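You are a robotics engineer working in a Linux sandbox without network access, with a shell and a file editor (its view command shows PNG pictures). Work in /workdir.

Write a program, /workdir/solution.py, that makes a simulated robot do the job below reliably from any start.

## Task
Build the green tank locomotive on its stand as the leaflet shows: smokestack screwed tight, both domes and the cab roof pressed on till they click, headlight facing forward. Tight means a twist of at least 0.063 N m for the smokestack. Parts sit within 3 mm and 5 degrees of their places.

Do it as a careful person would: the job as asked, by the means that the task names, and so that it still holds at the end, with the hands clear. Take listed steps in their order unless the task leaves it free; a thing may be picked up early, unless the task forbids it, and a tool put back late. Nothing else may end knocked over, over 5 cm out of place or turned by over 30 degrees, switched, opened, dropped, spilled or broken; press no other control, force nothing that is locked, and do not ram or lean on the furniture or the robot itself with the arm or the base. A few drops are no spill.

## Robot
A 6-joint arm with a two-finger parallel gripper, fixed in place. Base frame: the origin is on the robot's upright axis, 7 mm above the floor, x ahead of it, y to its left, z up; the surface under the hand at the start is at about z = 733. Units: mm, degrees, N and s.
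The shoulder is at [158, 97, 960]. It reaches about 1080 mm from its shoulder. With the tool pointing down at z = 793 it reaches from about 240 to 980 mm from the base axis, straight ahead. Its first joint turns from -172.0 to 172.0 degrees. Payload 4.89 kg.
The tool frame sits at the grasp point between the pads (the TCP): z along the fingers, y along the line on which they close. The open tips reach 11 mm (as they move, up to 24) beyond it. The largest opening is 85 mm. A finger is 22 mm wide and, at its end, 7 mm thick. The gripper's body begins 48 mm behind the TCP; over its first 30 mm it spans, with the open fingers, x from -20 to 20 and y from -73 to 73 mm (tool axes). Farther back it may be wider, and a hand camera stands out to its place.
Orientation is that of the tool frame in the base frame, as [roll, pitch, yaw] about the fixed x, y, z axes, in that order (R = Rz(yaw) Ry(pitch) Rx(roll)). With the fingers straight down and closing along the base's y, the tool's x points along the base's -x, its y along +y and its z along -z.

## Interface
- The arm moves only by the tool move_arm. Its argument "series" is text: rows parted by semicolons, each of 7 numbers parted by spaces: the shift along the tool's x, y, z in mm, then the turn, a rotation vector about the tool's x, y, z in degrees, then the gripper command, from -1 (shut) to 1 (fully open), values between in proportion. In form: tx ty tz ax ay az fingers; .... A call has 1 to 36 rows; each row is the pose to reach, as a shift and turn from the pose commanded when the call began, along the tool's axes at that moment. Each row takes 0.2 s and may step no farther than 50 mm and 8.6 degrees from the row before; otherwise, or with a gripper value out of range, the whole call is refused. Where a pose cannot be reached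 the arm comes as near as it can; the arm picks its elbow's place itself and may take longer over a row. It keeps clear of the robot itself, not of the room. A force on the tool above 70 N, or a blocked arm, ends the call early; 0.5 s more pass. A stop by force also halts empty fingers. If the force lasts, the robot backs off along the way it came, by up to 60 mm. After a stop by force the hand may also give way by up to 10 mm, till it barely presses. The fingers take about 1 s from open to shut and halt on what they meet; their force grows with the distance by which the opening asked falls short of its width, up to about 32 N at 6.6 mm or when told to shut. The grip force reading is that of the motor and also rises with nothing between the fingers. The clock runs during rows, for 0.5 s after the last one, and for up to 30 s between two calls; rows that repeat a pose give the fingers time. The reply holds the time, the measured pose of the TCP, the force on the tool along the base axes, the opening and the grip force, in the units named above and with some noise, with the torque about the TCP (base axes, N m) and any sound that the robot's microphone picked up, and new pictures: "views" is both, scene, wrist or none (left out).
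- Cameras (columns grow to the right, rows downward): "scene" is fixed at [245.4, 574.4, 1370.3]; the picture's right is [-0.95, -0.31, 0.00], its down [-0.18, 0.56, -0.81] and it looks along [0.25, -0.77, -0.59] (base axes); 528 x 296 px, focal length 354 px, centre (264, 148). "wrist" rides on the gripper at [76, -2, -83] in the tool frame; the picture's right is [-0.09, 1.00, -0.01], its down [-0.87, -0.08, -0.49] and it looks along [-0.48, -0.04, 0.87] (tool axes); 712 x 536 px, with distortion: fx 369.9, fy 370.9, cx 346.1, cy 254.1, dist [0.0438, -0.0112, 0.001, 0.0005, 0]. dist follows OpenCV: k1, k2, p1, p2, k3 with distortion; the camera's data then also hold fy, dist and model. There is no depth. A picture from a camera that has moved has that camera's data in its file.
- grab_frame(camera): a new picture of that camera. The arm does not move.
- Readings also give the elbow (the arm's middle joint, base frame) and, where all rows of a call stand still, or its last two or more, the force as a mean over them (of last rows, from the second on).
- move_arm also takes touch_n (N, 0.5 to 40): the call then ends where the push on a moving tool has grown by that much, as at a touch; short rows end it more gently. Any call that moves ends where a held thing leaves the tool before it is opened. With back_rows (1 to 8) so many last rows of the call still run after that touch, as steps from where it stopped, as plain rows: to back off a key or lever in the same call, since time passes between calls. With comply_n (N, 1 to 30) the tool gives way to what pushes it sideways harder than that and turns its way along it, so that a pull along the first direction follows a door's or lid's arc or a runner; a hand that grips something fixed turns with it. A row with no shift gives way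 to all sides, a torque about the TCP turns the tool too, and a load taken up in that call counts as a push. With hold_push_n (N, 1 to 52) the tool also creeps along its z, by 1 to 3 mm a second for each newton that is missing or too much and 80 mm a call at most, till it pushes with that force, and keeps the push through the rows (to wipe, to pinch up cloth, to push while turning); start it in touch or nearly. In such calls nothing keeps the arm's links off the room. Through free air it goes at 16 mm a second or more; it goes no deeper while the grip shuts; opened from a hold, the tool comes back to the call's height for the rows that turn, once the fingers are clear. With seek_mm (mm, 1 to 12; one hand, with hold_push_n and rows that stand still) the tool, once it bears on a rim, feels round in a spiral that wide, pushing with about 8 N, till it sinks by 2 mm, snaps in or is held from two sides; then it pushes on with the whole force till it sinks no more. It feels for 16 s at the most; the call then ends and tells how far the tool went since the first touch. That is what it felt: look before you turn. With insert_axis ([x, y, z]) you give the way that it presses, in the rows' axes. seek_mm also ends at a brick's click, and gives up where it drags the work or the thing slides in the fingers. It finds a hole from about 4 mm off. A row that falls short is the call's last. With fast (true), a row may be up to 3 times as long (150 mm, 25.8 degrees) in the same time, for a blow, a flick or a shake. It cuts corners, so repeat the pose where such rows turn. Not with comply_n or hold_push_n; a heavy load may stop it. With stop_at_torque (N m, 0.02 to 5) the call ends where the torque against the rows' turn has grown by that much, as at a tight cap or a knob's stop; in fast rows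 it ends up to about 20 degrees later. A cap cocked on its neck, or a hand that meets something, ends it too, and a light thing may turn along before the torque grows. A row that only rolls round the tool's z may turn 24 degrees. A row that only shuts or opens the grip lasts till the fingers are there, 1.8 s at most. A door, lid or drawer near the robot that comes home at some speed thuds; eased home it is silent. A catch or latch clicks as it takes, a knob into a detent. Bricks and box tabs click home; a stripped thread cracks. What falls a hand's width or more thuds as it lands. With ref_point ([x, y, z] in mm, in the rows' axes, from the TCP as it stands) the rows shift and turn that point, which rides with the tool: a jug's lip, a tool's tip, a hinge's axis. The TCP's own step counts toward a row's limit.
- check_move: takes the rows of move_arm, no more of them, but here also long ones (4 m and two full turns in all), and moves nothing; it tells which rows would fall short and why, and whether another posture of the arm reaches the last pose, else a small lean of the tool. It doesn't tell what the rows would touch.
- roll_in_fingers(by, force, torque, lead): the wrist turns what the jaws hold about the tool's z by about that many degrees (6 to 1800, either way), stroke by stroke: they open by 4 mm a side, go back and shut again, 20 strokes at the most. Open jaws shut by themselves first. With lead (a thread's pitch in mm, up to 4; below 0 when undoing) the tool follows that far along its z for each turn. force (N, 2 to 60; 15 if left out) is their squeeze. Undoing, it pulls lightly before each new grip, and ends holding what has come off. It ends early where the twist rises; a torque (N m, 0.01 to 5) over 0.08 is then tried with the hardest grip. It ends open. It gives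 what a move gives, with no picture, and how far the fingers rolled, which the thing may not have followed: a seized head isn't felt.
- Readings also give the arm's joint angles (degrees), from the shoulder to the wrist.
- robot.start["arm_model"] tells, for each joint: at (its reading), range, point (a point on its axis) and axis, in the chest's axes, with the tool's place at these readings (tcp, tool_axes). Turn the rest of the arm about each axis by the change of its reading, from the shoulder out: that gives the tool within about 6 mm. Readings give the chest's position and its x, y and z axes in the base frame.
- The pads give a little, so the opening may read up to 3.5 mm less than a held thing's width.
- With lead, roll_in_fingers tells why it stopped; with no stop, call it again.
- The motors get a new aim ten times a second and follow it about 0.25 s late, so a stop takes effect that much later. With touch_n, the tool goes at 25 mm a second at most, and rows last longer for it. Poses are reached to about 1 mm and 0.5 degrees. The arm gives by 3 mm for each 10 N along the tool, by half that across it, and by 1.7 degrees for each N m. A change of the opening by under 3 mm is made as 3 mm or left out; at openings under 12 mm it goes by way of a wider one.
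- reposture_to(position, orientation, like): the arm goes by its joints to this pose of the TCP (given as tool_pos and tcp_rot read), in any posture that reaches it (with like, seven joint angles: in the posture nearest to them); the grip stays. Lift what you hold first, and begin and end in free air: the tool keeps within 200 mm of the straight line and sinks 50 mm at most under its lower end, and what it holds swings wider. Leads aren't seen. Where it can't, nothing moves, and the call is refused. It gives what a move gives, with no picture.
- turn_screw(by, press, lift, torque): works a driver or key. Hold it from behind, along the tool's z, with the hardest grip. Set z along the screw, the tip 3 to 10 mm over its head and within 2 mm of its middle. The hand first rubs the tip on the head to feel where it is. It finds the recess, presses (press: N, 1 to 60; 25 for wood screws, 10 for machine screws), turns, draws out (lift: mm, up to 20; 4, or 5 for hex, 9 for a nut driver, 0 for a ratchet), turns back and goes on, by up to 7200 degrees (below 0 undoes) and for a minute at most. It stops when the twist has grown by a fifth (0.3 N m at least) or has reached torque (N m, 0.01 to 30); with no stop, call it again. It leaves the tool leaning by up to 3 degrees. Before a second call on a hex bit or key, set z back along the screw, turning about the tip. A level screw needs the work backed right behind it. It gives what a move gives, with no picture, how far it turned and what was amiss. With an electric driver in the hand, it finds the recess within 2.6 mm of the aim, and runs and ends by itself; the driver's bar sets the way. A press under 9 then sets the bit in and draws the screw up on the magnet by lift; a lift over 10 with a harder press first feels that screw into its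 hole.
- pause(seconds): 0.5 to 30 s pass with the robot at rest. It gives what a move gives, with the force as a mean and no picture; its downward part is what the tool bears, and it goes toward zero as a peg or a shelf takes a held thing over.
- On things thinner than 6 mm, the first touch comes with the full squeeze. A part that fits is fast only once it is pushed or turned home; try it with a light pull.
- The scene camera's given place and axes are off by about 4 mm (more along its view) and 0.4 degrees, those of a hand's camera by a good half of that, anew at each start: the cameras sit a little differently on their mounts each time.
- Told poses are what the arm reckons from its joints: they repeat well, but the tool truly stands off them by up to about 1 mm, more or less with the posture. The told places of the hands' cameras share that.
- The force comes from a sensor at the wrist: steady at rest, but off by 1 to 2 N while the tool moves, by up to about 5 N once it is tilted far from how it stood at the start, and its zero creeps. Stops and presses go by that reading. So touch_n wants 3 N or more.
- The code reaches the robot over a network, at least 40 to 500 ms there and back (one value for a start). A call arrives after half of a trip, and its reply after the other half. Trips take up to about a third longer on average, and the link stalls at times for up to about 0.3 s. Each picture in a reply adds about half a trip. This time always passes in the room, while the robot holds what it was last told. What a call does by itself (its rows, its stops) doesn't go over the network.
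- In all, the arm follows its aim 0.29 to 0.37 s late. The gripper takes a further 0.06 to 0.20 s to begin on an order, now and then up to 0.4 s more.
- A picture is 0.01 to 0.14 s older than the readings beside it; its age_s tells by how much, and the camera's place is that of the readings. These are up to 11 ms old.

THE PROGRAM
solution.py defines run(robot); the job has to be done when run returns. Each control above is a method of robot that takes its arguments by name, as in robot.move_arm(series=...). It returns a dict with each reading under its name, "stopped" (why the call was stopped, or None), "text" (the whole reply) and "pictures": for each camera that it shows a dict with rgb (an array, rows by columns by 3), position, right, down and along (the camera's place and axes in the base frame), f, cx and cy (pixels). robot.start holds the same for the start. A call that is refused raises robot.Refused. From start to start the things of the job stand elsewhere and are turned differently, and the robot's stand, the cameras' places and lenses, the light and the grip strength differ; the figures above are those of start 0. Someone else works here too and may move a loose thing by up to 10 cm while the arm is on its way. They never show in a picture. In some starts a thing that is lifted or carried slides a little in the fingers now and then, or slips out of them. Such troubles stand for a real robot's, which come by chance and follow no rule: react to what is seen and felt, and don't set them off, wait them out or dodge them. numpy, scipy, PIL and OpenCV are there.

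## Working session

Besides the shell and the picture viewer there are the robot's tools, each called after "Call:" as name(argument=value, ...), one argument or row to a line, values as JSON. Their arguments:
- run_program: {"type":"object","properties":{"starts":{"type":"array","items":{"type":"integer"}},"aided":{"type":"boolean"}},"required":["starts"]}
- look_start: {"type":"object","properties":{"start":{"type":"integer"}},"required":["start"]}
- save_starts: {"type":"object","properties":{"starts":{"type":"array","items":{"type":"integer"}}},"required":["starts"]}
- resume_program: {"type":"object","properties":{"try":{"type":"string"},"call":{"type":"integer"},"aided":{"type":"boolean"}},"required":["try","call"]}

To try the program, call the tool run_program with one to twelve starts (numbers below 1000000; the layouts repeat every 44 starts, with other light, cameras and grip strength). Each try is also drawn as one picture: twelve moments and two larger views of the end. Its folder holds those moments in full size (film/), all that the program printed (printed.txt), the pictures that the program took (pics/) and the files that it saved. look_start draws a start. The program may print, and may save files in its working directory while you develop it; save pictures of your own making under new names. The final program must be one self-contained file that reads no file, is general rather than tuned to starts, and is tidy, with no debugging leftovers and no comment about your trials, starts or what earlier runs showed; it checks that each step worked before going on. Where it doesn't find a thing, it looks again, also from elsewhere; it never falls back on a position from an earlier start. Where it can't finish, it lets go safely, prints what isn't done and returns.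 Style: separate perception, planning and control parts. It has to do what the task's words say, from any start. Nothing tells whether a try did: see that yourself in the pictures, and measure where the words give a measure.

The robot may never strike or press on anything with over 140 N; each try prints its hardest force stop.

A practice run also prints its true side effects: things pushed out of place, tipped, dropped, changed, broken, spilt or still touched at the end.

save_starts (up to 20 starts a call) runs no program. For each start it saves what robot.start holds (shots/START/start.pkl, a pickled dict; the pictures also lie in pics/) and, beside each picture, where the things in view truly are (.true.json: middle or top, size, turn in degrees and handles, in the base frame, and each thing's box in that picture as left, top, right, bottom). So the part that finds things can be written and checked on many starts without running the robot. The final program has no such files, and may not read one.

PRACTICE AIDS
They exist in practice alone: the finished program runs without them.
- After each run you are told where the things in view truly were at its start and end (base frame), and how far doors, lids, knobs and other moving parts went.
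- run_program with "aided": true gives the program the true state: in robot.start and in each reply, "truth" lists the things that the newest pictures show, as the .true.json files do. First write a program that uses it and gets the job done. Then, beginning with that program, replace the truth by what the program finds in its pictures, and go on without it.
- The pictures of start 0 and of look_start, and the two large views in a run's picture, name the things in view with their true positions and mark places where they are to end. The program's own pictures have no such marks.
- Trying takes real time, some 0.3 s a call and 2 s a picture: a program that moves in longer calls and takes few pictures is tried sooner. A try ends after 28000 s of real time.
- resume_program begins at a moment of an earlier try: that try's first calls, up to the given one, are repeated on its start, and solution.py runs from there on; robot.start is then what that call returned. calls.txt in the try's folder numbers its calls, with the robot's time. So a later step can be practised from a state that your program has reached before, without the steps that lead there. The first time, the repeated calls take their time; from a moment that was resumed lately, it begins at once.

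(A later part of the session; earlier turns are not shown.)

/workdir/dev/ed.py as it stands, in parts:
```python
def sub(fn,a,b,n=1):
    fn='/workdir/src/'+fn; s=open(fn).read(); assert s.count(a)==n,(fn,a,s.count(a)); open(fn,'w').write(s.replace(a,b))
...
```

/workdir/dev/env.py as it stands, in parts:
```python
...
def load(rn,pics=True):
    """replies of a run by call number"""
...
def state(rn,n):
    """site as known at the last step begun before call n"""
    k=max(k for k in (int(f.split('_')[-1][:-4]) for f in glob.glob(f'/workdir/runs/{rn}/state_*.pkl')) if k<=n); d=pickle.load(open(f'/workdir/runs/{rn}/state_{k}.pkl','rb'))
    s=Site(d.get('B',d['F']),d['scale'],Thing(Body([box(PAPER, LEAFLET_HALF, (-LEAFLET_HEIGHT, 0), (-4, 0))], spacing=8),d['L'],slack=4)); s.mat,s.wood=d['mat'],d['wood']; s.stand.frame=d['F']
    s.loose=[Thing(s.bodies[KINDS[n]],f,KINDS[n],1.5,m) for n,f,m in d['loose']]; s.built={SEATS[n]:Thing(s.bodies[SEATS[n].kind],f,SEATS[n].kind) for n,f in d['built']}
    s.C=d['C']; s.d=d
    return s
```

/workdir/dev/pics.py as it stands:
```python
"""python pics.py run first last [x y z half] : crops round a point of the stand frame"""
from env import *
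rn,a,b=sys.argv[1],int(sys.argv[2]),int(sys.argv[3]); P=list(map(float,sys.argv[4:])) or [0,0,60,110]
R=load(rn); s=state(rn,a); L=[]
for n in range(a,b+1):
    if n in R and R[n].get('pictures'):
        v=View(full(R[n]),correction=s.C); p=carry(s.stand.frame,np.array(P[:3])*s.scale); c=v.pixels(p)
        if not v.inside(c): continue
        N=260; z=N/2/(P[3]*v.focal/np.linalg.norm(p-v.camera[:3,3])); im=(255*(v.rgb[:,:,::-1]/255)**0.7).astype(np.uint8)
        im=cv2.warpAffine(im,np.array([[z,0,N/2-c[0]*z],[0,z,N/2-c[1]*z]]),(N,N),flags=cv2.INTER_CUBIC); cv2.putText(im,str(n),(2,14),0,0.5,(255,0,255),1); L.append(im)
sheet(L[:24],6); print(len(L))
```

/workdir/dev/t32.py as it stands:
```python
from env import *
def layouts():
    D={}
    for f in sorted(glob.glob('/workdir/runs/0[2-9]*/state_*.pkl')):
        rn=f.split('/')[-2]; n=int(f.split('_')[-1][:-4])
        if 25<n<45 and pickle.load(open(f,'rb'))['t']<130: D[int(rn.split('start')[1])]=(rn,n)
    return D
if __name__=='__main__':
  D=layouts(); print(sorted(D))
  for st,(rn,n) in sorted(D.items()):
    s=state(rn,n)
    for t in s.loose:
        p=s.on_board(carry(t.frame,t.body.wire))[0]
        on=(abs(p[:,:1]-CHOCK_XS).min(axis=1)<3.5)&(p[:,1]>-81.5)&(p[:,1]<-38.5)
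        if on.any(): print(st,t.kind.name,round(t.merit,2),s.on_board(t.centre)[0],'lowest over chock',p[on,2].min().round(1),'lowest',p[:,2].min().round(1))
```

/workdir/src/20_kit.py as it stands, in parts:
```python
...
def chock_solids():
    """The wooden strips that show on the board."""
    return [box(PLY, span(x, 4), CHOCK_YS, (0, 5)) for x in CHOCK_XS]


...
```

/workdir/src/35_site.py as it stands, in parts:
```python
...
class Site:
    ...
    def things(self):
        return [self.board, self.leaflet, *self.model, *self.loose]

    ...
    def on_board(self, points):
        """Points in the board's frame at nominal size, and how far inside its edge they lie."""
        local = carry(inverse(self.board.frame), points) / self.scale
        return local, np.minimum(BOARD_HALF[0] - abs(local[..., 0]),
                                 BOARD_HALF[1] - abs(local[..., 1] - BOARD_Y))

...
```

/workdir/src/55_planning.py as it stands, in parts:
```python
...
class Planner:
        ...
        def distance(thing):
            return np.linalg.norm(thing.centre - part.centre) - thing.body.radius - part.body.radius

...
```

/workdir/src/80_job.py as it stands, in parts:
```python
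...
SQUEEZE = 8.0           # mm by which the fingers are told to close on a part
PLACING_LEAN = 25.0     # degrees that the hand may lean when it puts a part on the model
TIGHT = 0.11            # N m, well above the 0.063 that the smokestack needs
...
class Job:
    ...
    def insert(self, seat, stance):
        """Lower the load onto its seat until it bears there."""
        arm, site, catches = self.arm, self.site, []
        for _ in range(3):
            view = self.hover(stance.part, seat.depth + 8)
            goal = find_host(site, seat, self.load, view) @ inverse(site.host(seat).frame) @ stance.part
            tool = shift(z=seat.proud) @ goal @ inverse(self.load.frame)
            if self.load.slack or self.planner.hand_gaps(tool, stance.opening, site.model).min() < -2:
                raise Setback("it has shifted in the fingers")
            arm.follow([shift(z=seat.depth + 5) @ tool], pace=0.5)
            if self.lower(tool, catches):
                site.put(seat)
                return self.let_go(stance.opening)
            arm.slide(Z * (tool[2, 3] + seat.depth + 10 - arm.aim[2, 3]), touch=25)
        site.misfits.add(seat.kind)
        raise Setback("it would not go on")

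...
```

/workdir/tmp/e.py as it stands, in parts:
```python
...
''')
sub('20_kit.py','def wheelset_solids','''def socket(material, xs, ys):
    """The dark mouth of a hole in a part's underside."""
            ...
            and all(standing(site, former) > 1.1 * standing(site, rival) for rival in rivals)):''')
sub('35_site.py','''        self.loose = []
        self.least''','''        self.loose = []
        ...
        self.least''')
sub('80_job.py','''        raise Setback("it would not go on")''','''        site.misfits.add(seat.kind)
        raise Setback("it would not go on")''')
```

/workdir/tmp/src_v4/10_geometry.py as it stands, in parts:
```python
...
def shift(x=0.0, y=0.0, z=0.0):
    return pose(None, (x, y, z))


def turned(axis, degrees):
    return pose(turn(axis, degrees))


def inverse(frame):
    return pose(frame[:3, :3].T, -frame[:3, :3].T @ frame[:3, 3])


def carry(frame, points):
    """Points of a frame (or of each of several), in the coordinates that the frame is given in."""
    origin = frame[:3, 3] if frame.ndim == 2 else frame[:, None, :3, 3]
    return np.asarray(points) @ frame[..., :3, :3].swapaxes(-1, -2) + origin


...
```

Call:
resume_program(
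  try="048_start53",
  call=322,
  aided=true,
)

```text
start 53: the program ran to its end; ended at 916 s after 2 calls; force stops 0; side effects: tank loco stack is still touched; picture: runs/049_start53/film.png
truly, at the start (base frame, mm): red driving wheelset middle [536.0, -173.0, 763.0], turned 8.0 degrees; red driving wheelset middle [800.0, -126.0, 763.0], turned 134.0 degrees; red driving wheelset middle [669.0, -211.0, 763.0], turned 139.0 degrees; can motor middle [853.0, -94.0, 766.0], turned -46.0 degrees; cylinder block middle [787.0, -66.0, 759.0], turned -7.0 degrees; running board middle [531.0, -301.0, 760.0], turned 53.0 degrees; side tank middle [406.0, -337.0, 762.0], turned 75.0 degrees; side tank middle [658.0, -454.0, 762.0], turned -31.0 degrees; green boiler middle [435.0, -476.0, 771.0], turned -3.0 degrees; green cab middle [371.0, -614.0, 771.0], turned -153.0 degrees; coal bunker middle [626.0, -529.0, 753.0], turned 142.0 degrees; red headlight middle [456.0, -301.0, 756.0], turned -59.0 degrees; cab roof middle [379.0, -532.0, 756.0], turned -118.0 degrees; smokestack middle [576.0, -151.0, 756.0], turned -174.0 degrees; green sand dome middle [314.0, -454.0, 756.0], turned -104.0 degrees; brass steam dome middle [431.0, -355.0, 758.0], turned 132.0 degrees
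truly, at the end (base frame, mm): cylinder block middle [661.0, -311.0, 784.0], turned -131.0 degrees; running board middle [616.0, -361.0, 794.0], turned -132.0 degrees; side tank middle [594.0, -352.0, 815.0], turned 47.0 degrees; side tank middle [632.0, -377.0, 811.0], turned -130.0 degrees; green boiler middle [632.0, -343.0, 820.0], turned -130.0 degrees; green cab middle [580.0, -402.0, 820.0], turned -130.0 degrees; coal bunker middle [561.0, -423.0, 811.0], turned -132.0 degrees; red headlight middle [456.0, -301.0, 756.0], turned -59.0 degrees; cab roof middle [379.0, -532.0, 756.0], turned -118.0 degrees; smokestack middle [656.0, -315.0, 846.0], turned -86.0 degrees; brass steam dome middle [431.0, -355.0, 758.0], turned 132.0 degrees; locomotive frame stand middle [616.0, -361.0, 777.0], turned -131.0 degrees; tank locomotive kit board middle [579.0, -331.0, 747.0], turned -131.0 degrees; tank locomotive leaflet middle [852.0, -487.0, 873.0], turned -138.0 degrees
scene [('e tank', [594.0, -352.0, 815.0], 47.0, 9), ('e tank', [632.0, -377.0, 811.0], -130.0, 0), ('boiler', [632.0, -343.0, 820.0], -130.0, 0)]
wrist [('e tank', [594.0, -352.0, 815.0], 47.0, 9), ('e tank', [632.0, -377.0, 811.0], -130.0, 0), ('boiler', [632.0, -343.0, 820.0], -130.0, 0)]
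```

Call:
resume_program(
  try="048_start53",
  call=318,
  aided=true,
)

```text
start 53: the program ran to its end; ended at 873 s after 2 calls; force stops 0; side effects: the hand isn't clear of tank loco stack; picture: runs/050_start53/film.png
truly, at the start (base frame, mm): red driving wheelset middle [536.0, -173.0, 763.0], turned 8.0 degrees; red driving wheelset middle [800.0, -126.0, 763.0], turned 134.0 degrees; red driving wheelset middle [669.0, -211.0, 763.0], turned 139.0 degrees; can motor middle [853.0, -94.0, 766.0], turned -46.0 degrees; cylinder block middle [787.0, -66.0, 759.0], turned -7.0 degrees; running board middle [531.0, -301.0, 760.0], turned 53.0 degrees; side tank middle [406.0, -337.0, 762.0], turned 75.0 degrees; side tank middle [658.0, -454.0, 762.0], turned -31.0 degrees; green boiler middle [435.0, -476.0, 771.0], turned -3.0 degrees; green cab middle [371.0, -614.0, 771.0], turned -153.0 degrees; coal bunker middle [626.0, -529.0, 753.0], turned 142.0 degrees; red headlight middle [456.0, -301.0, 756.0], turned -59.0 degrees; cab roof middle [379.0, -532.0, 756.0], turned -118.0 degrees; smokestack middle [576.0, -151.0, 756.0], turned -174.0 degrees; green sand dome middle [314.0, -454.0, 756.0], turned -104.0 degrees; brass steam dome middle [431.0, -355.0, 758.0], turned 132.0 degrees
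truly, at the end (base frame, mm): cylinder block middle [660.0, -311.0, 784.0], turned -131.0 degrees; running board middle [615.0, -362.0, 794.0], turned -131.0 degrees; side tank middle [597.0, -349.0, 811.0], turned 49.0 degrees; side tank middle [631.0, -378.0, 811.0], turned -131.0 degrees; green boiler middle [632.0, -343.0, 820.0], turned -132.0 degrees; green cab middle [579.0, -403.0, 820.0], turned -131.0 degrees; coal bunker middle [560.0, -424.0, 811.0], turned -131.0 degrees; cab roof middle [379.0, -532.0, 756.0], turned -118.0 degrees; smokestack middle [656.0, -316.0, 847.0], turned 4.0 degrees; brass steam dome middle [431.0, -355.0, 758.0], turned 132.0 degrees; locomotive frame stand middle [615.0, -362.0, 777.0], turned -131.0 degrees; tank locomotive kit board middle [579.0, -331.0, 747.0], turned -131.0 degrees; tank locomotive leaflet middle [852.0, -487.0, 873.0], turned -138.0 degrees
scene [('e tank', [597.0, -349.0, 811.0], 49.0, 0), ('e tank', [631.0, -378.0, 811.0], -131.0, 0), ('boiler', [632.0, -343.0, 820.0], -132.0, 0)]
wrist [('e tank', [597.0, -349.0, 811.0], 49.0, 0), ('e tank', [631.0, -378.0, 811.0], -131.0, 0), ('boiler', [632.0, -343.0, 820.0], -132.0, 0)]
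```

```bash
cd /workdir; sed -n '/^cylinder block 0/,/^running board 0/p' runs/048_start54/log.txt | cut -c1-170; grep -A8 'SETBACK' runs/048_start47/log.txt | cut -c1-200 | head -12; grep found runs/048_start47/log.txt runs/048_start86/log.txt | cut -c1-520
```

```text
cylinder block 0 call 88 235.4
  former 0.71 0.7 [0.03 0.14]
 located 0.7 [-209.29   54.06   10.18] [-0. -0.  1.]
 plan 56.58 0.52 0.11 72.58 72.58 [-0.    0.   -1.    0.    0.   22.93]
  grip 56.58 56.4 43.3 [-0.1 -0.6  0.1] [ 0.2  -0.8  -0.24]
  hand [-0.71 -0.18  0.45 -0.05  0.16  0.03] [-1.08 -0.24  0.92 -0.17  0.13 -0.04] [0.67 0.68 0.69] 
  hand [ 0.04  0.28 -0.06 -0.11 -0.09  0.17] [-0.12  0.41 -3.23 -0.11 -2.22  0.03] [0.34 0.35 0.43] 
  host [ 0.23 -0.22  0.12  0.1  -0.03 -0.08] [   0.66 2245.  ]
SETBACK it has shifted in the fingers
cylinder block 1 call 100 270.9
  hand [-0.29 -0.12 -0.08 -0.1   0.02  0.21] [-1.14 -0.13 -2.45  0.27 -1.24 -0.16] [0.34 0.34 0.47] 
  set down 4.43
  model [ 0.16 -0.03 -0.08] 0.7 9251.22
  former 0.47 0.7 [2.12 6.24]
 located 0.7 [210.26 -30.28  13.27] [-0.    0.12  0.99]
 plan 56.58 1.68 1.55 72.58 72.58 [ 0.   -0.   -1.    0.    0.   22.93]
SETBACK it no longer lies where it was
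cylinder block 2 call 118 317.1
  model [-0.04  0.07 -0.  ] 0.7 9170.79
  hunted [('running board', 0.74), ('boiler', 0.71), ('cab roof', 0.65), ('cab', 0.59), ('coal bunker', 0.82), ('side tank', 0.75), ('side tank', 0.76), ('steam dome', 0.
  former 0.7 0.7 [0.1  0.08]
 located 0.69 [188.29  27.9   10.47] [0. 0. 1.]
 plan 56.58 0.36 1.53 72.58 72.58 [-0.   -0.   -1.   -0.    0.   22.93]
  grip 56.58 56.4 42.2 [-0.4 -1.  -0.5] [-0.38  0.1   0.49]
  hand [-0.67  0.1   0.29  0.08 -0.15  0.08] [-0.87  0.07  0.54  0.05 -0.22  0.08] [0.65 0.65 0.66] 
  hand [ 0.19 -0.11  0.23 -0.01 -0.02 -0.06] [ 0.04 -0.17  0.56 -0.23  0.36 -0.17] [0.6  0.61 0.61] 
  host [ 0.02 -0.15  0.14  0.05 -0.03  0.03] [   0.66 2243.32]
  lowered [-0.56 -0.44  0.18] [-0.3 -0.5 -0.1] 
  model [-0.07 -0.22  0.05] 0.7 9379.21
  seated cylinder block 0.89 1.22 0.75 726.3
motor 0 call 147 390.8
  former 0.7 0.7 [0.08 0.15]
 located 0.7 [-168.6   -22.59   17.22] [-0.  0.  1.]
 plan 15.48 0.29 0.37 31.48 31.48 [ 0.    0.   -1.    0.    0.   39.34]
  grip 15.48 15.6 29.4 [-0.1 -0.7  0. ] [-0.08 -0.46 -0.14]
  hand [-0.21  0.24 -0.05  0.12  0.56 -0.59] [-0.22  0.25 -0.02  0.12  0.61 -0.65] [0.78 0.78 0.78] 
  hand [ 0.06 -0.19  0.07 -0.18 -0.06  0.  ] [ 0.01 -0.28  0.2  -0.09  0.01 -0.02] [0.58 0.59 0.59] 
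  host [ 0.21  0.02 -0.04  0.01  0.02  0.  ] [   0.64 3787.01]
  lowered [-0.03 -0.2  10.03] [ 0.  -0.5 -0.1] 
  lowered [-0.12  0.29 10.43] [-0.3 -1.1 -0.3] 
  lowered [-0.11  0.01  9.83] [-0.6 -0.7 -0.3] 
  lowered [ 0.04 -0.13 10.03] [-0.1 -0.9 -0.2] 
  lowered [ 0.11 -0.06 10.13] [-0.5 -0.7 -0.4] 
  lowered [ 0.04 -0.27 10.13] [-0.2 -0.6 -0.2] 
  lowered [-0.17 -0.21 10.13] [-0.2 -0.8 -0.3] 
  pushed [-0.03 -0.34 10.13] [-0.2 -0.7  0.1] 
  hand [-0.15  0.08 -0.09  0.16  0.12 -0.01] [-0.24  0.09 -0.04  0.28  0.11 -0.01] [0.61 0.61 0.61] 
  host [0.25 0.26 0.07 0.09 0.07 0.01] [   0.66 4045.25]
  lowered [-0.14 -0.49 10.02] [-0.1 -0.6  0. ] 
  lowered [ 1.52  0.69 11.42] [-0.4 -0.8 -0.3] 
  lowered [-0.27  1.27 11.62] [-0.1 -0.5 -0.2] 
  lowered [-1.78 -0.33 11.42] [-0.3 -0.5 -0.5] 
  lowered [ 0.94 -1.24 10.82] [-0.5 -0.6 -0.3] 
  lowered [-2.08  0.36 11.42] [-0.1 -0.3 -0.1] 
  lowered [-1.56 -2.73 11.41] [-0.5 -0.6  0. ] 
  pushed [-1.9  -3.1  11.21] [-0.3 -0.7  0.2] 
  hand [-0.11 -0.05 -0.06  0.09  0.2  -0.04] [-0.17 -0.1   0.08  0.24  0.57 -0.1 ] [0.58 0.58 0.58] 
  host [0.24 0.24 0.14 0.08 0.06 0.03] [   0.64 4014.39]
  lowered [ 0.15 -0.53  9.91] [-0.1 -1.   0.1] 
  lowered [ 0.17  1.09 11.41] [-0.2 -0.5 -0.5] 
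  lowered [-1.44 -1.93 11.31] [-0.4 -0.4 -0.2] 
  lowered [ 1.5  -0.71 11.41] [-0.4 -0.9 -0.2] 
  lowered [-0.52  0.37 10.81] [ 0.3 -0.8  0. ] 
  lowered [ 0.37 -3.22 11.21] [-0.3 -0.5 -0.4] 
  lowered [-0.36 -0.05 10.31] [-0.1 -0.4  0.1] 
  pushed [ 0.01 -0.68 10.01] [-0.2 -0.5  0.2] 
SETBACK it would not go on
motor 1 call 217 523.2
  hand [ 0.07 -0.13  0.06 -0.16  0.03 -0.01] [ 0.09 -0.16  0.12 -0.24  0.21 -0.04] [0.65 0.64 0.64] 
  set down -1.49
  model [ 0.13  0.19 -0.03] 0.69 9389.52
  former 0.72 0.72 [0.16 1.  ]
 located 0.73 [-224.45  -14.26   17.37] [-0.   -0.01  1.  ]
 plan 15.48 0.27 0.75 31.48 31.48 [ 0.    0.   -1.    0.    0.   39.34]
  grip 15.48 15.6 29.5 [-0.5 -0.9  0. ] [0.2  0.12 0.39]
  hand [-0.44 -0.17 -0.09  0.26  0.5  -0.1 ] [-0.47 -0.18 -0.05  0.31  0.54 -0.08] [0.79 0.79 0.79] 
  hand [ 0.16  0.01  0.1  -0.06  0.09  0.02] [ 0.2   0.02  0.14 -0.13  0.28  0.03] [0.68 0.68 0.68] 
  host [-0.03 -0.2   0.02 -0.01  0.09  0.04] [   0.79 2469.18]
  lowered [ 0.06  0.02 -0.25] [-0.3 -0.5  0.3] 
  model [0.06 0.01 0.06] 0.69 9426.82
  seated motor 0.47 0.23 0.7 570.63
running board 0 call 249 606.2
SETBACK the arm fell short of its aim (stopped in row 5: the held thing left the tool; the commanded pose is now the measured one)
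smokestack 1 call 284 749.2
  model [0.1  0.15 0.  ] 0.65 12331.34
  seated left side tank 0.33 0.6 0.79 1069.51
  seated right side tank 0.86 1.75 0.69 958.35
  seated coal bunker 0.62 0.81 0.84 309.1
  hunted [('cab roof', 0.73), ('steam dome', 0.44), ('sand dome', 0.94), ('steam dome', 0.75), ('headlight', 0.71), ('sand dome', 0.35), ('smokestack', 0.69)]
  former 0.8 0.79 [0.08 5.46]
 located 0.8 [-199.48  -15.48   11.75] [-0. -0.  1.]
runs/048_start47/log.txt:found [('running board', 0.56), ('boiler', 0.71), ('cab roof', 0.62), ('cab', 0.63), ('coal bunker', 0.76), ('cylinder block', 0.66), ('side tank', 0.7), ('side tank', 0.65), ('wheelset', 0.62), ('wheelset', 0.61), ('wheelset', 0.56), ('smokestack', 0.79), ('motor', 0.65), ('steam dome', 0.44), ('sand dome', 0.94), ('steam dome', 0.81), ('headlight', 0.69), ('sand dome', 0.35)]
runs/048_start86/log.txt:found [('running board', 0.72), ('boiler', 0.68), ('cab', 0.53), ('cab roof', 0.64), ('coal bunker', 0.78), ('side tank', 0.59), ('cylinder block', 0.64), ('side tank', 0.67), ('wheelset', 0.61), ('wheelset', 0.55), ('wheelset', 0.58), ('steam dome', 0.86), ('smokestack', 0.72), ('sand dome', 0.87), ('headlight', 0.64)]
```

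```bash
cd /workdir/dev; python pics.py 048_start54 100 118 210 -45 5 60; cat > t39.py <<'E'
import env
from env import *
from t32 import layouts
for st,(rn,n) in sorted(layouts().items()):
    s=state(rn,n)
    for t in s.loose:
        w=carry(inverse(s.chocks.frame)@t.frame,t.body.wire); d=s.chocks.body.distance(w).min()
        if d<1.5: print(st,rn,t.kind.name,round(d,1),s.on_board(t.centre)[0],t.frame[2,:3],round(float(t.merit),2))
E
python t39.py
```

```text
5
11 034_start11 cylinder block 0.6 [176.97 -94.17  10.38] [0.   0.02 1.  ] 0.58
11 034_start11 wheelset -1.5 [286.23 -92.31  13.76] [ 0.66 -0.01  0.75] 0.45
14 032_start14 wheelset 0.8 [298.56 -26.63  13.93] [-0.19 -0.01  0.98] 0.49
15 032_start15 wheelset 0.1 [170.46 -90.91  14.2 ] [ 0.5  -0.    0.87] 0.45
20 032_start20 side tank -0.5 [272.58 -87.44  14.13] [ 0.   -0.01  1.  ] 0.72
21 028_start21 wheelset -0.3 [128.7  -83.48  13.84] [-0.01 -0.01  1.  ] 0.5
28 032_start28 wheelset -1.3 [249.05 -93.02  14.51] [-0.13  0.01  0.99] 0.55
35 043_start35 wheelset -2.5 [179.85 -68.19  13.93] [-0.   -0.01  1.  ] 0.5
```

View /workdir/tmp/a.jpg

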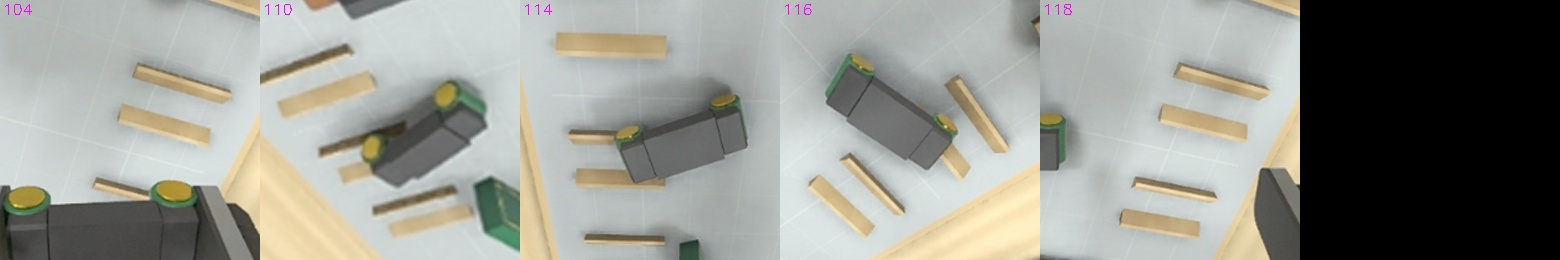

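```bash
cd /workdir/dev; python - <<'E'
from ed import *
sub('35_site.py','return [self.board, self.leaflet, *self.model, *self.loose]','return [self.board, self.chocks, self.leaflet, *self.model, *self.loose]')
sub('20_kit.py','"""The wooden strips that show on the board."""','"""Boxes round the wooden wedges on the board."""')
sub('80_job.py','''        """Lower the load onto its seat until it bears there."""
        arm, site, catches = self.arm, self.site, []
        for _ in range(3):
''','''        """Lower the load onto its seat until it bears there, turned a trifle to either side if it keeps catching."""
        arm, site, catches = self.arm, self.site, []
        for angle in np.degrees((0, PLAY, -PLAY)) / self.load.body.high[:2].max():
''')
sub('80_job.py','''            tool = shift(z=seat.proud) @ goal @ inverse(self.load.frame)''','''            tool = shift(z=seat.proud) @ goal @ turned(Z, angle) @ inverse(self.load.frame)''')
sub('80_job.py','''PLACING_LEAN =''','''PLAY = 0.25             # mm between a part and its seat
PLACING_LEAN =''')
E
grep -n 'things\[' ../src/*.py; grep -n 'gaps\[\|room\[' ../src/*.py; cd ..; python dev/build.py dev/record.py
```

```text
../src/55_planning.py:160:                        or room[0] < min(overhead, *(gaps[0] + way for way, gaps in ways))
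2625 lines
```

Call:
run_program(
  starts=[55,56,57,58,59,60,61,62,63,64,65,79],
)

```text
start 55: the program ran to its end; ended at 1288 s after 466 calls; force stops 0; side effects: none; picture: runs/051_start55/film.png
truly, at the start (base frame, mm): red driving wheelset middle [727.0, -241.0, 762.0], turned -11.0 degrees; red driving wheelset middle [731.0, -167.0, 762.0], turned -47.0 degrees; red driving wheelset middle [801.0, -330.0, 762.0], turned -62.0 degrees; can motor middle [630.0, -163.0, 766.0], turned -142.0 degrees; cylinder block middle [729.0, -407.0, 758.0], turned 133.0 degrees; running board middle [461.0, -370.0, 759.0], turned 37.0 degrees; side tank middle [561.0, -211.0, 762.0], turned 152.0 degrees; side tank middle [821.0, -270.0, 762.0], turned -50.0 degrees; green boiler middle [328.0, -693.0, 771.0], turned -3.0 degrees; green cab middle [265.0, -582.0, 771.0], turned -170.0 degrees; coal bunker middle [323.0, -390.0, 759.0], turned 72.0 degrees; red headlight middle [309.0, -447.0, 755.0], turned 115.0 degrees; cab roof middle [241.0, -503.0, 756.0], turned 54.0 degrees; smokestack middle [619.0, -307.0, 756.0], turned 179.0 degrees; green sand dome middle [455.0, -684.0, 756.0], turned -90.0 degrees; brass steam dome middle [174.0, -591.0, 758.0], turned -26.0 degrees
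truly, at the end (base frame, mm): red driving wheelset middle [547.0, -463.0, 779.0], turned 46.0 degrees; red driving wheelset middle [523.0, -487.0, 779.0], turned -134.0 degrees; red driving wheelset middle [572.0, -438.0, 779.0], turned -134.0 degrees; cylinder block middle [593.0, -417.0, 785.0], turned 45.0 degrees; running board middle [544.0, -466.0, 794.0], turned -135.0 degrees; side tank middle [526.0, -451.0, 812.0], turned -136.0 degrees; side tank middle [559.0, -483.0, 812.0], turned 47.0 degrees; green boiler middle [561.0, -448.0, 821.0], turned -135.0 degrees; green cab middle [506.0, -505.0, 821.0], turned -134.0 degrees; coal bunker middle [485.0, -526.0, 812.0], turned -135.0 degrees; red headlight middle [600.0, -408.0, 843.0], turned -135.0 degrees; cab roof middle [506.0, -505.0, 846.0], turned 46.0 degrees; smokestack middle [587.0, -422.0, 847.0], turned 169.0 degrees; green sand dome middle [563.0, -446.0, 843.0], turned -84.0 degrees; brass steam dome middle [538.0, -471.0, 845.0], turned -22.0 degrees; locomotive frame stand middle [544.0, -466.0, 777.0], turned -134.0 degrees
The locomotive is built.

start 56: the program ran to its end; ended at 1323 s after 490 calls; force stops 0; side effects: none; picture: runs/051_start56/film.png
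truly, at the start (base frame, mm): red driving wheelset middle [564.0, -236.0, 753.0], turned -168.0 degrees; red driving wheelset middle [833.0, -308.0, 757.0], turned -156.0 degrees; red driving wheelset middle [700.0, -403.0, 757.0], turned 131.0 degrees; can motor middle [820.0, -409.0, 761.0], turned -140.0 degrees; cylinder block middle [575.0, -629.0, 744.0], turned -51.0 degrees; running board middle [312.0, -411.0, 753.0], turned 22.0 degrees; side tank middle [738.0, -306.0, 757.0], turned -54.0 degrees; side tank middle [722.0, -179.0, 757.0], turned 4.0 degrees; green boiler middle [311.0, -737.0, 766.0], turned -27.0 degrees; green cab middle [183.0, -711.0, 763.0], turned 79.0 degrees; coal bunker middle [380.0, -507.0, 756.0], turned -14.0 degrees; red headlight middle [254.0, -581.0, 751.0], turned 94.0 degrees; cab roof middle [334.0, -625.0, 751.0], turned 56.0 degrees; smokestack middle [454.0, -359.0, 751.0], turned -79.0 degrees; green sand dome middle [561.0, -573.0, 751.0], turned -2.0 degrees; brass steam dome middle [418.0, -609.0, 753.0], turned -20.0 degrees
truly, at the end (base frame, mm): red driving wheelset middle [557.0, -487.0, 774.0], turned -149.0 degrees; red driving wheelset middle [528.0, -504.0, 774.0], turned -149.0 degrees; red driving wheelset middle [497.0, -521.0, 774.0], turned 30.0 degrees; cylinder block middle [583.0, -472.0, 779.0], turned -150.0 degrees; running board middle [524.0, -506.0, 789.0], turned -150.0 degrees; side tank middle [534.0, -526.0, 806.0], turned 31.0 degrees; side tank middle [511.0, -488.0, 806.0], turned 28.0 degrees; green boiler middle [545.0, -494.0, 815.0], turned -150.0 degrees; green cab middle [478.0, -533.0, 815.0], turned 30.0 degrees; coal bunker middle [452.0, -547.0, 806.0], turned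 30.0 degrees; red headlight middle [593.0, -467.0, 836.0], turned -151.0 degrees; cab roof middle [478.0, -533.0, 840.0], turned 30.0 degrees; smokestack middle [577.0, -476.0, 841.0], turned 152.0 degrees; green sand dome middle [548.0, -493.0, 837.0], turned 16.0 degrees; brass steam dome middle [518.0, -510.0, 839.0], turned -7.0 degrees; locomotive frame stand middle [524.0, -506.0, 772.0], turned -150.0 degrees
The locomotive is built.

start 57: the program ran to its end; ended at 1335 s after 495 calls; force stops 0; side effects: none; picture: runs/051_start57/film.png
truly, at the start (base frame, mm): red driving wheelset middle [430.0, 126.0, 749.0], turned -139.0 degrees; red driving wheelset middle [645.0, 173.0, 753.0], turned -153.0 degrees; red driving wheelset middle [521.0, 273.0, 753.0], turned -161.0 degrees; can motor middle [402.0, -42.0, 757.0], turned -156.0 degrees; cylinder block middle [442.0, 50.0, 749.0], turned 14.0 degrees; running board middle [465.0, -81.0, 750.0], turned -111.0 degrees; side tank middle [581.0, 284.0, 753.0], turned 103.0 degrees; side tank middle [543.0, 110.0, 753.0], turned -174.0 degrees; green boiler middle [584.0, -380.0, 760.0], turned -11.0 degrees; green cab middle [481.0, -287.0, 762.0], turned -60.0 degrees; coal bunker middle [634.0, -197.0, 752.0], turned 25.0 degrees; cab roof middle [438.0, -394.0, 747.0], turned 58.0 degrees; smokestack middle [441.0, -323.0, 747.0], turned 70.0 degrees; green sand dome middle [388.0, -137.0, 747.0], turned -5.0 degrees; brass steam dome middle [355.0, -217.0, 749.0], turned -1.0 degrees
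truly, at the end (base frame, mm): red driving wheelset middle [592.0, -48.0, 770.0], turned -105.0 degrees; red driving wheelset middle [583.0, -81.0, 770.0], turned -105.0 degrees; red driving wheelset middle [574.0, -114.0, 770.0], turned 75.0 degrees; cylinder block middle [599.0, -19.0, 775.0], turned 76.0 degrees; running board middle [582.0, -85.0, 785.0], turned -105.0 degrees; side tank middle [603.0, -92.0, 803.0], turned 77.0 degrees; side tank middle [560.0, -81.0, 803.0], turned -106.0 degrees; green boiler middle [588.0, -62.0, 812.0], turned -105.0 degrees; green cab middle [568.0, -138.0, 812.0], turned -104.0 degrees; coal bunker middle [561.0, -165.0, 802.0], turned -105.0 degrees; red headlight middle [602.0, -8.0, 833.0], turned -105.0 degrees; cab roof middle [568.0, -138.0, 836.0], turned 76.0 degrees; smokestack middle [597.0, -26.0, 837.0], turned 143.0 degrees; green sand dome middle [588.0, -59.0, 833.0], turned 8.0 degrees; brass steam dome middle [579.0, -93.0, 835.0], turned -13.0 degrees; locomotive frame stand middle [582.0, -85.0, 768.0], turned -105.0 degrees
The locomotive is built.

start 58: the program ran to its end; ended at 1468 s after 539 calls; force stops 0; side effects: none; picture: runs/051_start58/film.png
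truly, at the start (base frame, mm): red driving wheelset middle [636.0, -440.0, 755.0], turned 114.0 degrees; red driving wheelset middle [621.0, -322.0, 755.0], turned -29.0 degrees; red driving wheelset middle [710.0, -441.0, 755.0], turned 133.0 degrees; can motor middle [428.0, -318.0, 758.0], turned -2.0 degrees; cylinder block middle [-16.0, -619.0, 751.0], turned 49.0 degrees; running board middle [306.0, -471.0, 752.0], turned 37.0 degrees; side tank middle [325.0, -352.0, 751.0], turned 83.0 degrees; side tank middle [504.0, -284.0, 754.0], turned 56.0 degrees; green boiler middle [31.0, -733.0, 760.0], turned -16.0 degrees; green cab middle [182.0, -697.0, 763.0], turned -95.0 degrees; coal bunker middle [683.0, -493.0, 754.0], turned 109.0 degrees; red headlight middle [304.0, -747.0, 740.0], turned 164.0 degrees; cab roof middle [61.0, -593.0, 749.0], turned 131.0 degrees; smokestack middle [117.0, -784.0, 749.0], turned 142.0 degrees; green sand dome middle [469.0, -596.0, 749.0], turned -46.0 degrees; brass steam dome middle [197.0, -797.0, 751.0], turned -130.0 degrees
truly, at the end (base frame, mm): red driving wheelset middle [413.0, -549.0, 772.0], turned 32.0 degrees; red driving wheelset middle [384.0, -567.0, 772.0], turned -148.0 degrees; red driving wheelset middle [355.0, -585.0, 772.0], turned -148.0 degrees; cylinder block middle [439.0, -533.0, 777.0], turned 32.0 degrees; running board middle [381.0, -569.0, 786.0], turned -148.0 degrees; side tank middle [391.0, -589.0, 804.0], turned 32.0 degrees; side tank middle [368.0, -550.0, 804.0], turned 31.0 degrees; green boiler middle [402.0, -555.0, 813.0], turned -149.0 degrees; green cab middle [335.0, -597.0, 813.0], turned -148.0 degrees; coal bunker middle [310.0, -613.0, 803.0], turned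 -148.0 degrees; red headlight middle [449.0, -527.0, 834.0], turned -149.0 degrees; cab roof middle [335.0, -597.0, 837.0], turned -148.0 degrees; smokestack middle [433.0, -537.0, 838.0], turned 6.0 degrees; green sand dome middle [404.0, -554.0, 834.0], turned -32.0 degrees; brass steam dome middle [374.0, -572.0, 836.0], turned -124.0 degrees; locomotive frame stand middle [381.0, -568.0, 770.0], turned -148.0 degrees
The locomotive is built.

start 59: the program ran to its end; ended at 1189 s after 444 calls; force stops 0; side effects: none; picture: runs/051_start59/film.png
truly, at the start (base frame, mm): red driving wheelset middle [716.0, -398.0, 762.0], turned 150.0 degrees; red driving wheelset middle [482.0, -235.0, 762.0], turned -57.0 degrees; red driving wheelset middle [702.0, -131.0, 762.0], turned -32.0 degrees; can motor middle [383.0, -405.0, 766.0], turned -125.0 degrees; cylinder block middle [808.0, -293.0, 758.0], turned -40.0 degrees; running board middle [446.0, -391.0, 759.0], turned 68.0 degrees; side tank middle [659.0, -446.0, 762.0], turned -109.0 degrees; side tank middle [650.0, -237.0, 762.0], turned 102.0 degrees; green boiler middle [579.0, -574.0, 771.0], turned -112.0 degrees; green cab middle [423.0, -707.0, 771.0], turned 59.0 degrees; coal bunker middle [402.0, -625.0, 761.0], turned -116.0 degrees; red headlight middle [305.0, -500.0, 755.0], turned 113.0 degrees; cab roof middle [343.0, -752.0, 756.0], turned 66.0 degrees; smokestack middle [270.0, -635.0, 756.0], turned 32.0 degrees; green sand dome middle [210.0, -616.0, 756.0], turned -127.0 degrees; brass steam dome middle [225.0, -549.0, 758.0], turned -128.0 degrees
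truly, at the end (base frame, mm): red driving wheelset middle [564.0, -441.0, 780.0], turned -130.0 degrees; red driving wheelset middle [540.0, -467.0, 780.0], turned -130.0 degrees; red driving wheelset middle [518.0, -495.0, 780.0], turned -130.0 degrees; cylinder block middle [584.0, -417.0, 785.0], turned -130.0 degrees; running board middle [538.0, -471.0, 795.0], turned -130.0 degrees; side tank middle [555.0, -488.0, 813.0], turned -130.0 degrees; side tank middle [519.0, -457.0, 813.0], turned 49.0 degrees; green boiler middle [554.0, -451.0, 823.0], turned -131.0 degrees; green cab middle [502.0, -514.0, 823.0], turned 50.0 degrees; coal bunker middle [482.0, -537.0, 813.0], turned 50.0 degrees; red headlight middle [591.0, -408.0, 844.0], turned -131.0 degrees; cab roof middle [502.0, -514.0, 848.0], turned 50.0 degrees; smokestack middle [579.0, -422.0, 849.0], turned -157.0 degrees; green sand dome middle [556.0, -449.0, 845.0], turned -108.0 degrees; brass steam dome middle [532.0, -476.0, 847.0], turned -116.0 degrees; locomotive frame stand middle [538.0, -470.0, 778.0], turned -130.0 degrees
The locomotive is built.

start 60: the simulator could not run this start; take another

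start 61: the program ran to its end; ended at 1271 s after 440 calls; force stops 0; side effects: none; picture: runs/051_start61/film.png
truly, at the start (base frame, mm): red driving wheelset middle [888.0, -108.0, 768.0], turned -53.0 degrees; red driving wheelset middle [579.0, -167.0, 768.0], turned 12.0 degrees; red driving wheelset middle [581.0, -281.0, 768.0], turned -99.0 degrees; can motor middle [756.0, -106.0, 772.0], turned -105.0 degrees; cylinder block middle [643.0, -226.0, 764.0], turned -170.0 degrees; running board middle [453.0, -314.0, 761.0], turned -142.0 degrees; side tank middle [671.0, -36.0, 768.0], turned -144.0 degrees; side tank middle [683.0, -196.0, 768.0], turned -73.0 degrees; green boiler middle [581.0, -636.0, 777.0], turned -123.0 degrees; green cab middle [343.0, -604.0, 777.0], turned -172.0 degrees; coal bunker middle [369.0, -481.0, 767.0], turned 123.0 degrees; red headlight middle [410.0, -583.0, 762.0], turned -51.0 degrees; cab roof middle [438.0, -512.0, 762.0], turned 98.0 degrees; smokestack middle [738.0, -375.0, 762.0], turned -47.0 degrees; green sand dome middle [477.0, -547.0, 762.0], turned 148.0 degrees; brass steam dome middle [613.0, -558.0, 764.0], turned -82.0 degrees
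truly, at the end (base frame, mm): red driving wheelset middle [639.0, -393.0, 785.0], turned -125.0 degrees; red driving wheelset middle [659.0, -365.0, 785.0], turned 55.0 degrees; red driving wheelset middle [679.0, -337.0, 785.0], turned -125.0 degrees; cylinder block middle [696.0, -312.0, 790.0], turned -125.0 degrees; running board middle [657.0, -368.0, 800.0], turned -125.0 degrees; side tank middle [637.0, -357.0, 817.0], turned -126.0 degrees; side tank middle [675.0, -382.0, 817.0], turned -125.0 degrees; green boiler middle [671.0, -348.0, 826.0], turned -126.0 degrees; green cab middle [626.0, -412.0, 826.0], turned -125.0 degrees; coal bunker middle [610.0, -436.0, 817.0], turned -125.0 degrees; red headlight middle [703.0, -304.0, 847.0], turned -125.0 degrees; cab roof middle [626.0, -412.0, 851.0], turned -125.0 degrees; smokestack middle [692.0, -318.0, 852.0], turned -84.0 degrees; green sand dome middle [672.0, -346.0, 848.0], turned 145.0 degrees; brass steam dome middle [652.0, -374.0, 850.0], turned -80.0 degrees; locomotive frame stand middle [657.0, -368.0, 783.0], turned -125.0 degrees
The locomotive is built.

start 62: the program ran to its end; ended at 1267 s after 474 calls; force stops 0; side effects: none; picture: runs/051_start62/film.png
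truly, at the start (base frame, mm): red driving wheelset middle [874.0, -372.0, 744.0], turned -46.0 degrees; red driving wheelset middle [655.0, -253.0, 753.0], turned 74.0 degrees; red driving wheelset middle [584.0, -256.0, 753.0], turned -177.0 degrees; can motor middle [536.0, -608.0, 756.0], turned -41.0 degrees; cylinder block middle [758.0, -257.0, 749.0], turned 79.0 degrees; running board middle [490.0, -415.0, 750.0], turned 44.0 degrees; side tank middle [347.0, -463.0, 752.0], turned 52.0 degrees; side tank middle [775.0, -318.0, 752.0], turned -112.0 degrees; green boiler middle [440.0, -675.0, 761.0], turned 47.0 degrees; green cab middle [643.0, -531.0, 761.0], turned -113.0 degrees; coal bunker middle [341.0, -793.0, 752.0], turned -115.0 degrees; cab roof middle [283.0, -682.0, 747.0], turned 17.0 degrees; smokestack middle [394.0, -393.0, 746.0], turned -80.0 degrees; brass steam dome middle [457.0, -713.0, 748.0], turned -9.0 degrees; tank locomotive kit board middle [515.0, -477.0, 738.0], turned -138.0 degrees; locomotive frame stand middle [546.0, -512.0, 767.0], turned -138.0 degrees
truly, at the end (base frame, mm): red driving wheelset middle [574.0, -486.0, 769.0], turned -138.0 degrees; red driving wheelset middle [550.0, -510.0, 769.0], turned 42.0 degrees; red driving wheelset middle [524.0, -532.0, 769.0], turned -138.0 degrees; cylinder block middle [596.0, -467.0, 774.0], turned 43.0 degrees; running board middle [547.0, -512.0, 784.0], turned -138.0 degrees; side tank middle [531.0, -496.0, 801.0], turned 41.0 degrees; side tank middle [560.0, -529.0, 801.0], turned -137.0 degrees; green boiler middle [564.0, -495.0, 810.0], turned -138.0 degrees; green cab middle [507.0, -548.0, 810.0], turned -138.0 degrees; coal bunker middle [486.0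, -567.0, 801.0], turned 42.0 degrees; red headlight middle [604.0, -459.0, 831.0], turned -138.0 degrees; cab roof middle [507.0, -548.0, 834.0], turned 42.0 degrees; smokestack middle [591.0, -471.0, 835.0], turned 148.0 degrees; green sand dome middle [565.0, -494.0, 831.0], turned -147.0 degrees; brass steam dome middle [540.0, -516.0, 833.0], turned 59.0 degrees; locomotive frame stand middle [546.0, -512.0, 767.0], turned -138.0 degrees
The locomotive is built.

start 63: the program ran to its end; ended at 1446 s after 510 calls; force stops 0; side effects: none; picture: runs/051_start63/film.png
truly, at the start (base frame, mm): red driving wheelset middle [547.0, 106.0, 753.0], turned 40.0 degrees; red driving wheelset middle [443.0, 150.0, 753.0], turned 68.0 degrees; red driving wheelset middle [636.0, 170.0, 753.0], turned -134.0 degrees; can motor middle [407.0, 212.0, 756.0], turned -55.0 degrees; cylinder block middle [676.0, 263.0, 740.0], turned -18.0 degrees; running board middle [431.0, -43.0, 750.0], turned 103.0 degrees; side tank middle [341.0, 183.0, 736.0], turned 69.0 degrees; side tank middle [621.0, 9.0, 752.0], turned 103.0 degrees; green boiler middle [603.0, -358.0, 761.0], turned -126.0 degrees; green cab middle [387.0, -415.0, 761.0], turned -8.0 degrees; coal bunker middle [376.0, -343.0, 752.0], turned 73.0 degrees; red headlight middle [382.0, -58.0, 746.0], turned 41.0 degrees; cab roof middle [495.0, -412.0, 747.0], turned -60.0 degrees; smokestack middle [369.0, -297.0, 747.0], turned 6.0 degrees; green sand dome middle [608.0, -146.0, 747.0], turned -29.0 degrees; brass steam dome middle [367.0, -266.0, 748.0], turned 87.0 degrees
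truly, at the end (base frame, mm): red driving wheelset middle [550.0, -90.0, 769.0], turned 89.0 degrees; red driving wheelset middle [550.0, -56.0, 769.0], turned 90.0 degrees; red driving wheelset middle [551.0, -23.0, 769.0], turned -91.0 degrees; cylinder block middle [552.0, 6.0, 774.0], turned -91.0 degrees; running board middle [551.0, -60.0, 783.0], turned -91.0 degrees; side tank middle [572.0, -63.0, 800.0], turned -91.0 degrees; side tank middle [529.0, -62.0, 800.0], turned 87.0 degrees; green boiler middle [551.0, -36.0, 809.0], turned -92.0 degrees; green cab middle [549.0, -113.0, 809.0], turned 89.0 degrees; coal bunker middle [549.0, -141.0, 800.0], turned -91.0 degrees; red headlight middle [553.0, 17.0, 830.0], turned -92.0 degrees; cab roof middle [549.0, -113.0, 833.0], turned -91.0 degrees; smokestack middle [552.0, -1.0, 834.0], turned 156.0 degrees; green sand dome middle [551.0, -34.0, 830.0], turned 16.0 degrees; brass steam dome middle [549.0, -68.0, 832.0], turned 82.0 degrees; locomotive frame stand middle [551.0, -60.0, 767.0], turned -91.0 degrees
The locomotive is built.

start 64: the program ran to its end; ended at 1268 s after 455 calls; force stops 0; side effects: none; picture: runs/051_start64/film.png
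truly, at the start (base frame, mm): red driving wheelset middle [459.0, -529.0, 763.0], turned 34.0 degrees; red driving wheelset middle [512.0, -478.0, 763.0], turned -58.0 degrees; red driving wheelset middle [563.0, -332.0, 763.0], turned -176.0 degrees; can motor middle [669.0, -184.0, 767.0], turned 123.0 degrees; cylinder block middle [52.0, -498.0, 759.0], turned -93.0 degrees; running board middle [368.0, -316.0, 760.0], turned 22.0 degrees; side tank middle [717.0, -357.0, 763.0], turned -17.0 degrees; side tank middle [567.0, -150.0, 763.0], turned 145.0 degrees; green boiler middle [282.0, -662.0, 772.0], turned -149.0 degrees; green cab middle [133.0, -470.0, 772.0], turned -159.0 degrees; coal bunker middle [623.0, -259.0, 762.0], turned 15.0 degrees; red headlight middle [213.0, -581.0, 756.0], turned -59.0 degrees; cab roof middle [245.0, -526.0, 757.0], turned -43.0 degrees; smokestack middle [387.0, -590.0, 757.0], turned -154.0 degrees; green sand dome middle [290.0, -585.0, 757.0], turned 172.0 degrees; brass steam dome middle [132.0, -567.0, 759.0], turned 3.0 degrees
truly, at the end (base frame, mm): red driving wheelset middle [452.0, -438.0, 781.0], turned 34.0 degrees; red driving wheelset middle [423.0, -458.0, 781.0], turned -145.0 degrees; red driving wheelset middle [482.0, -417.0, 781.0], turned -145.0 degrees; cylinder block middle [507.0, -400.0, 786.0], turned -145.0 degrees; running board middle [449.0, -440.0, 796.0], turned -145.0 degrees; side tank middle [461.0, -460.0, 814.0], turned 35.0 degrees; side tank middle [434.0, -422.0, 814.0], turned -146.0 degrees; green boiler middle [470.0, -426.0, 823.0], turned -146.0 degrees; green cab middle [403.0, -473.0, 823.0], turned -145.0 degrees; coal bunker middle [379.0, -489.0, 813.0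], turned -145.0 degrees; red headlight middle [516.0, -394.0, 845.0], turned -145.0 degrees; cab roof middle [403.0, -473.0, 848.0], turned 35.0 degrees; smokestack middle [501.0, -405.0, 849.0], turned -6.0 degrees; green sand dome middle [472.0, -424.0, 845.0], turned -172.0 degrees; brass steam dome middle [443.0, -444.0, 847.0], turned 10.0 degrees; locomotive frame stand middle [449.0, -440.0, 778.0], turned -145.0 degrees
The locomotive is built.

start 65: the program ran to its end; ended at 1510 s after 565 calls; force stops 0; side effects: none; picture: runs/051_start65/film.png
truly, at the start (base frame, mm): red driving wheelset middle [650.0, -329.0, 759.0], turned -59.0 degrees; red driving wheelset middle [574.0, -3.0, 759.0], turned 90.0 degrees; red driving wheelset middle [736.0, -99.0, 759.0], turned 82.0 degrees; can motor middle [556.0, -60.0, 763.0], turned 40.0 degrees; cylinder block middle [698.0, -126.0, 755.0], turned 61.0 degrees; running board middle [420.0, -338.0, 756.0], turned 54.0 degrees; side tank middle [471.0, -172.0, 759.0], turned 25.0 degrees; side tank middle [380.0, -284.0, 759.0], turned 48.0 degrees; green cab middle [247.0, -597.0, 768.0], turned 70.0 degrees; coal bunker middle [429.0, -517.0, 758.0], turned 45.0 degrees; smokestack middle [513.0, -218.0, 753.0], turned 41.0 degrees; brass steam dome middle [285.0, -407.0, 755.0], turned 130.0 degrees; locomotive frame stand middle [510.0, -384.0, 774.0], turned -125.0 degrees; tank locomotive kit board middle [470.0, -356.0, 744.0], turned -125.0 degrees
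truly, at the end (base frame, mm): red driving wheelset middle [534.0, -353.0, 777.0], turned -126.0 degrees; red driving wheelset middle [513.0, -382.0, 777.0], turned 55.0 degrees; red driving wheelset middle [492.0, -410.0, 777.0], turned 55.0 degrees; cylinder block middle [552.0, -328.0, 782.0], turned -126.0 degrees; running board middle [510.0, -385.0, 791.0], turned -125.0 degrees; side tank middle [528.0, -400.0, 810.0], turned 56.0 degrees; side tank middle [491.0, -373.0, 810.0], turned 53.0 degrees; green boiler middle [525.0, -364.0, 819.0], turned -127.0 degrees; green cab middle [478.0, -430.0, 819.0], turned 55.0 degrees; coal bunker middle [461.0, -454.0, 809.0], turned 54.0 degrees; red headlight middle [559.0, -319.0, 840.0], turned -127.0 degrees; cab roof middle [478.0, -430.0, 844.0], turned 55.0 degrees; smokestack middle [548.0, -334.0, 845.0], turned -70.0 degrees; green sand dome middle [526.0, -362.0, 841.0], turned -30.0 degrees; brass steam dome middle [505.0, -390.0, 843.0], turned 141.0 degrees; locomotive frame stand middle [511.0, -384.0, 774.0], turned -126.0 degrees
The locomotive is built.

start 79: the program ran to its end; ended at 1342 s after 434 calls; force stops 0; side effects: none; picture: runs/051_start79/film.png
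truly, at the start (base frame, mm): red driving wheelset middle [436.0, -183.0, 763.0], turned -4.0 degrees; red driving wheelset middle [728.0, -197.0, 763.0], turned -72.0 degrees; red driving wheelset middle [524.0, -12.0, 759.0], turned -100.0 degrees; can motor middle [611.0, 35.0, 766.0], turned -173.0 degrees; cylinder block middle [644.0, -75.0, 759.0], turned -147.0 degrees; running board middle [478.0, -241.0, 760.0], turned 53.0 degrees; side tank middle [647.0, 21.0, 762.0], turned -90.0 degrees; side tank middle [827.0, -27.0, 762.0], turned 170.0 degrees; green boiler middle [512.0, -518.0, 772.0], turned 58.0 degrees; green cab middle [459.0, -605.0, 772.0], turned 73.0 degrees; coal bunker middle [442.0, -427.0, 762.0], turned -128.0 degrees; cab roof middle [272.0, -494.0, 756.0], turned -24.0 degrees; green sand dome middle [389.0, -330.0, 756.0], turned 63.0 degrees
truly, at the end (base frame, mm): red driving wheelset middle [579.0, -312.0, 781.0], turned 58.0 degrees; red driving wheelset middle [560.0, -342.0, 781.0], turned -122.0 degrees; red driving wheelset middle [597.0, -281.0, 781.0], turned -122.0 degrees; cylinder block middle [614.0, -255.0, 786.0], turned -122.0 degrees; running board middle [577.0, -315.0, 796.0], turned -122.0 degrees; side tank middle [596.0, -329.0, 814.0], turned -121.0 degrees; side tank middle [556.0, -304.0, 814.0], turned 58.0 degrees; green boiler middle [590.0, -293.0, 823.0], turned -123.0 degrees; green cab middle [547.0, -363.0, 823.0], turned 58.0 degrees; coal bunker middle [531.0, -388.0, 814.0], turned -122.0 degrees; red headlight middle [621.0, -245.0, 845.0], turned -123.0 degrees; cab roof middle [547.0, -363.0, 849.0], turned 58.0 degrees; smokestack middle [611.0, -261.0, 850.0], turned 41.0 degrees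; green sand dome middle [591.0, -291.0, 846.0], turned 82.0 degrees; brass steam dome middle [572.0, -321.0, 848.0], turned -30.0 degrees; locomotive frame stand middle [577.0, -315.0, 778.0], turned -122.0 degrees
The locomotive is built.
```

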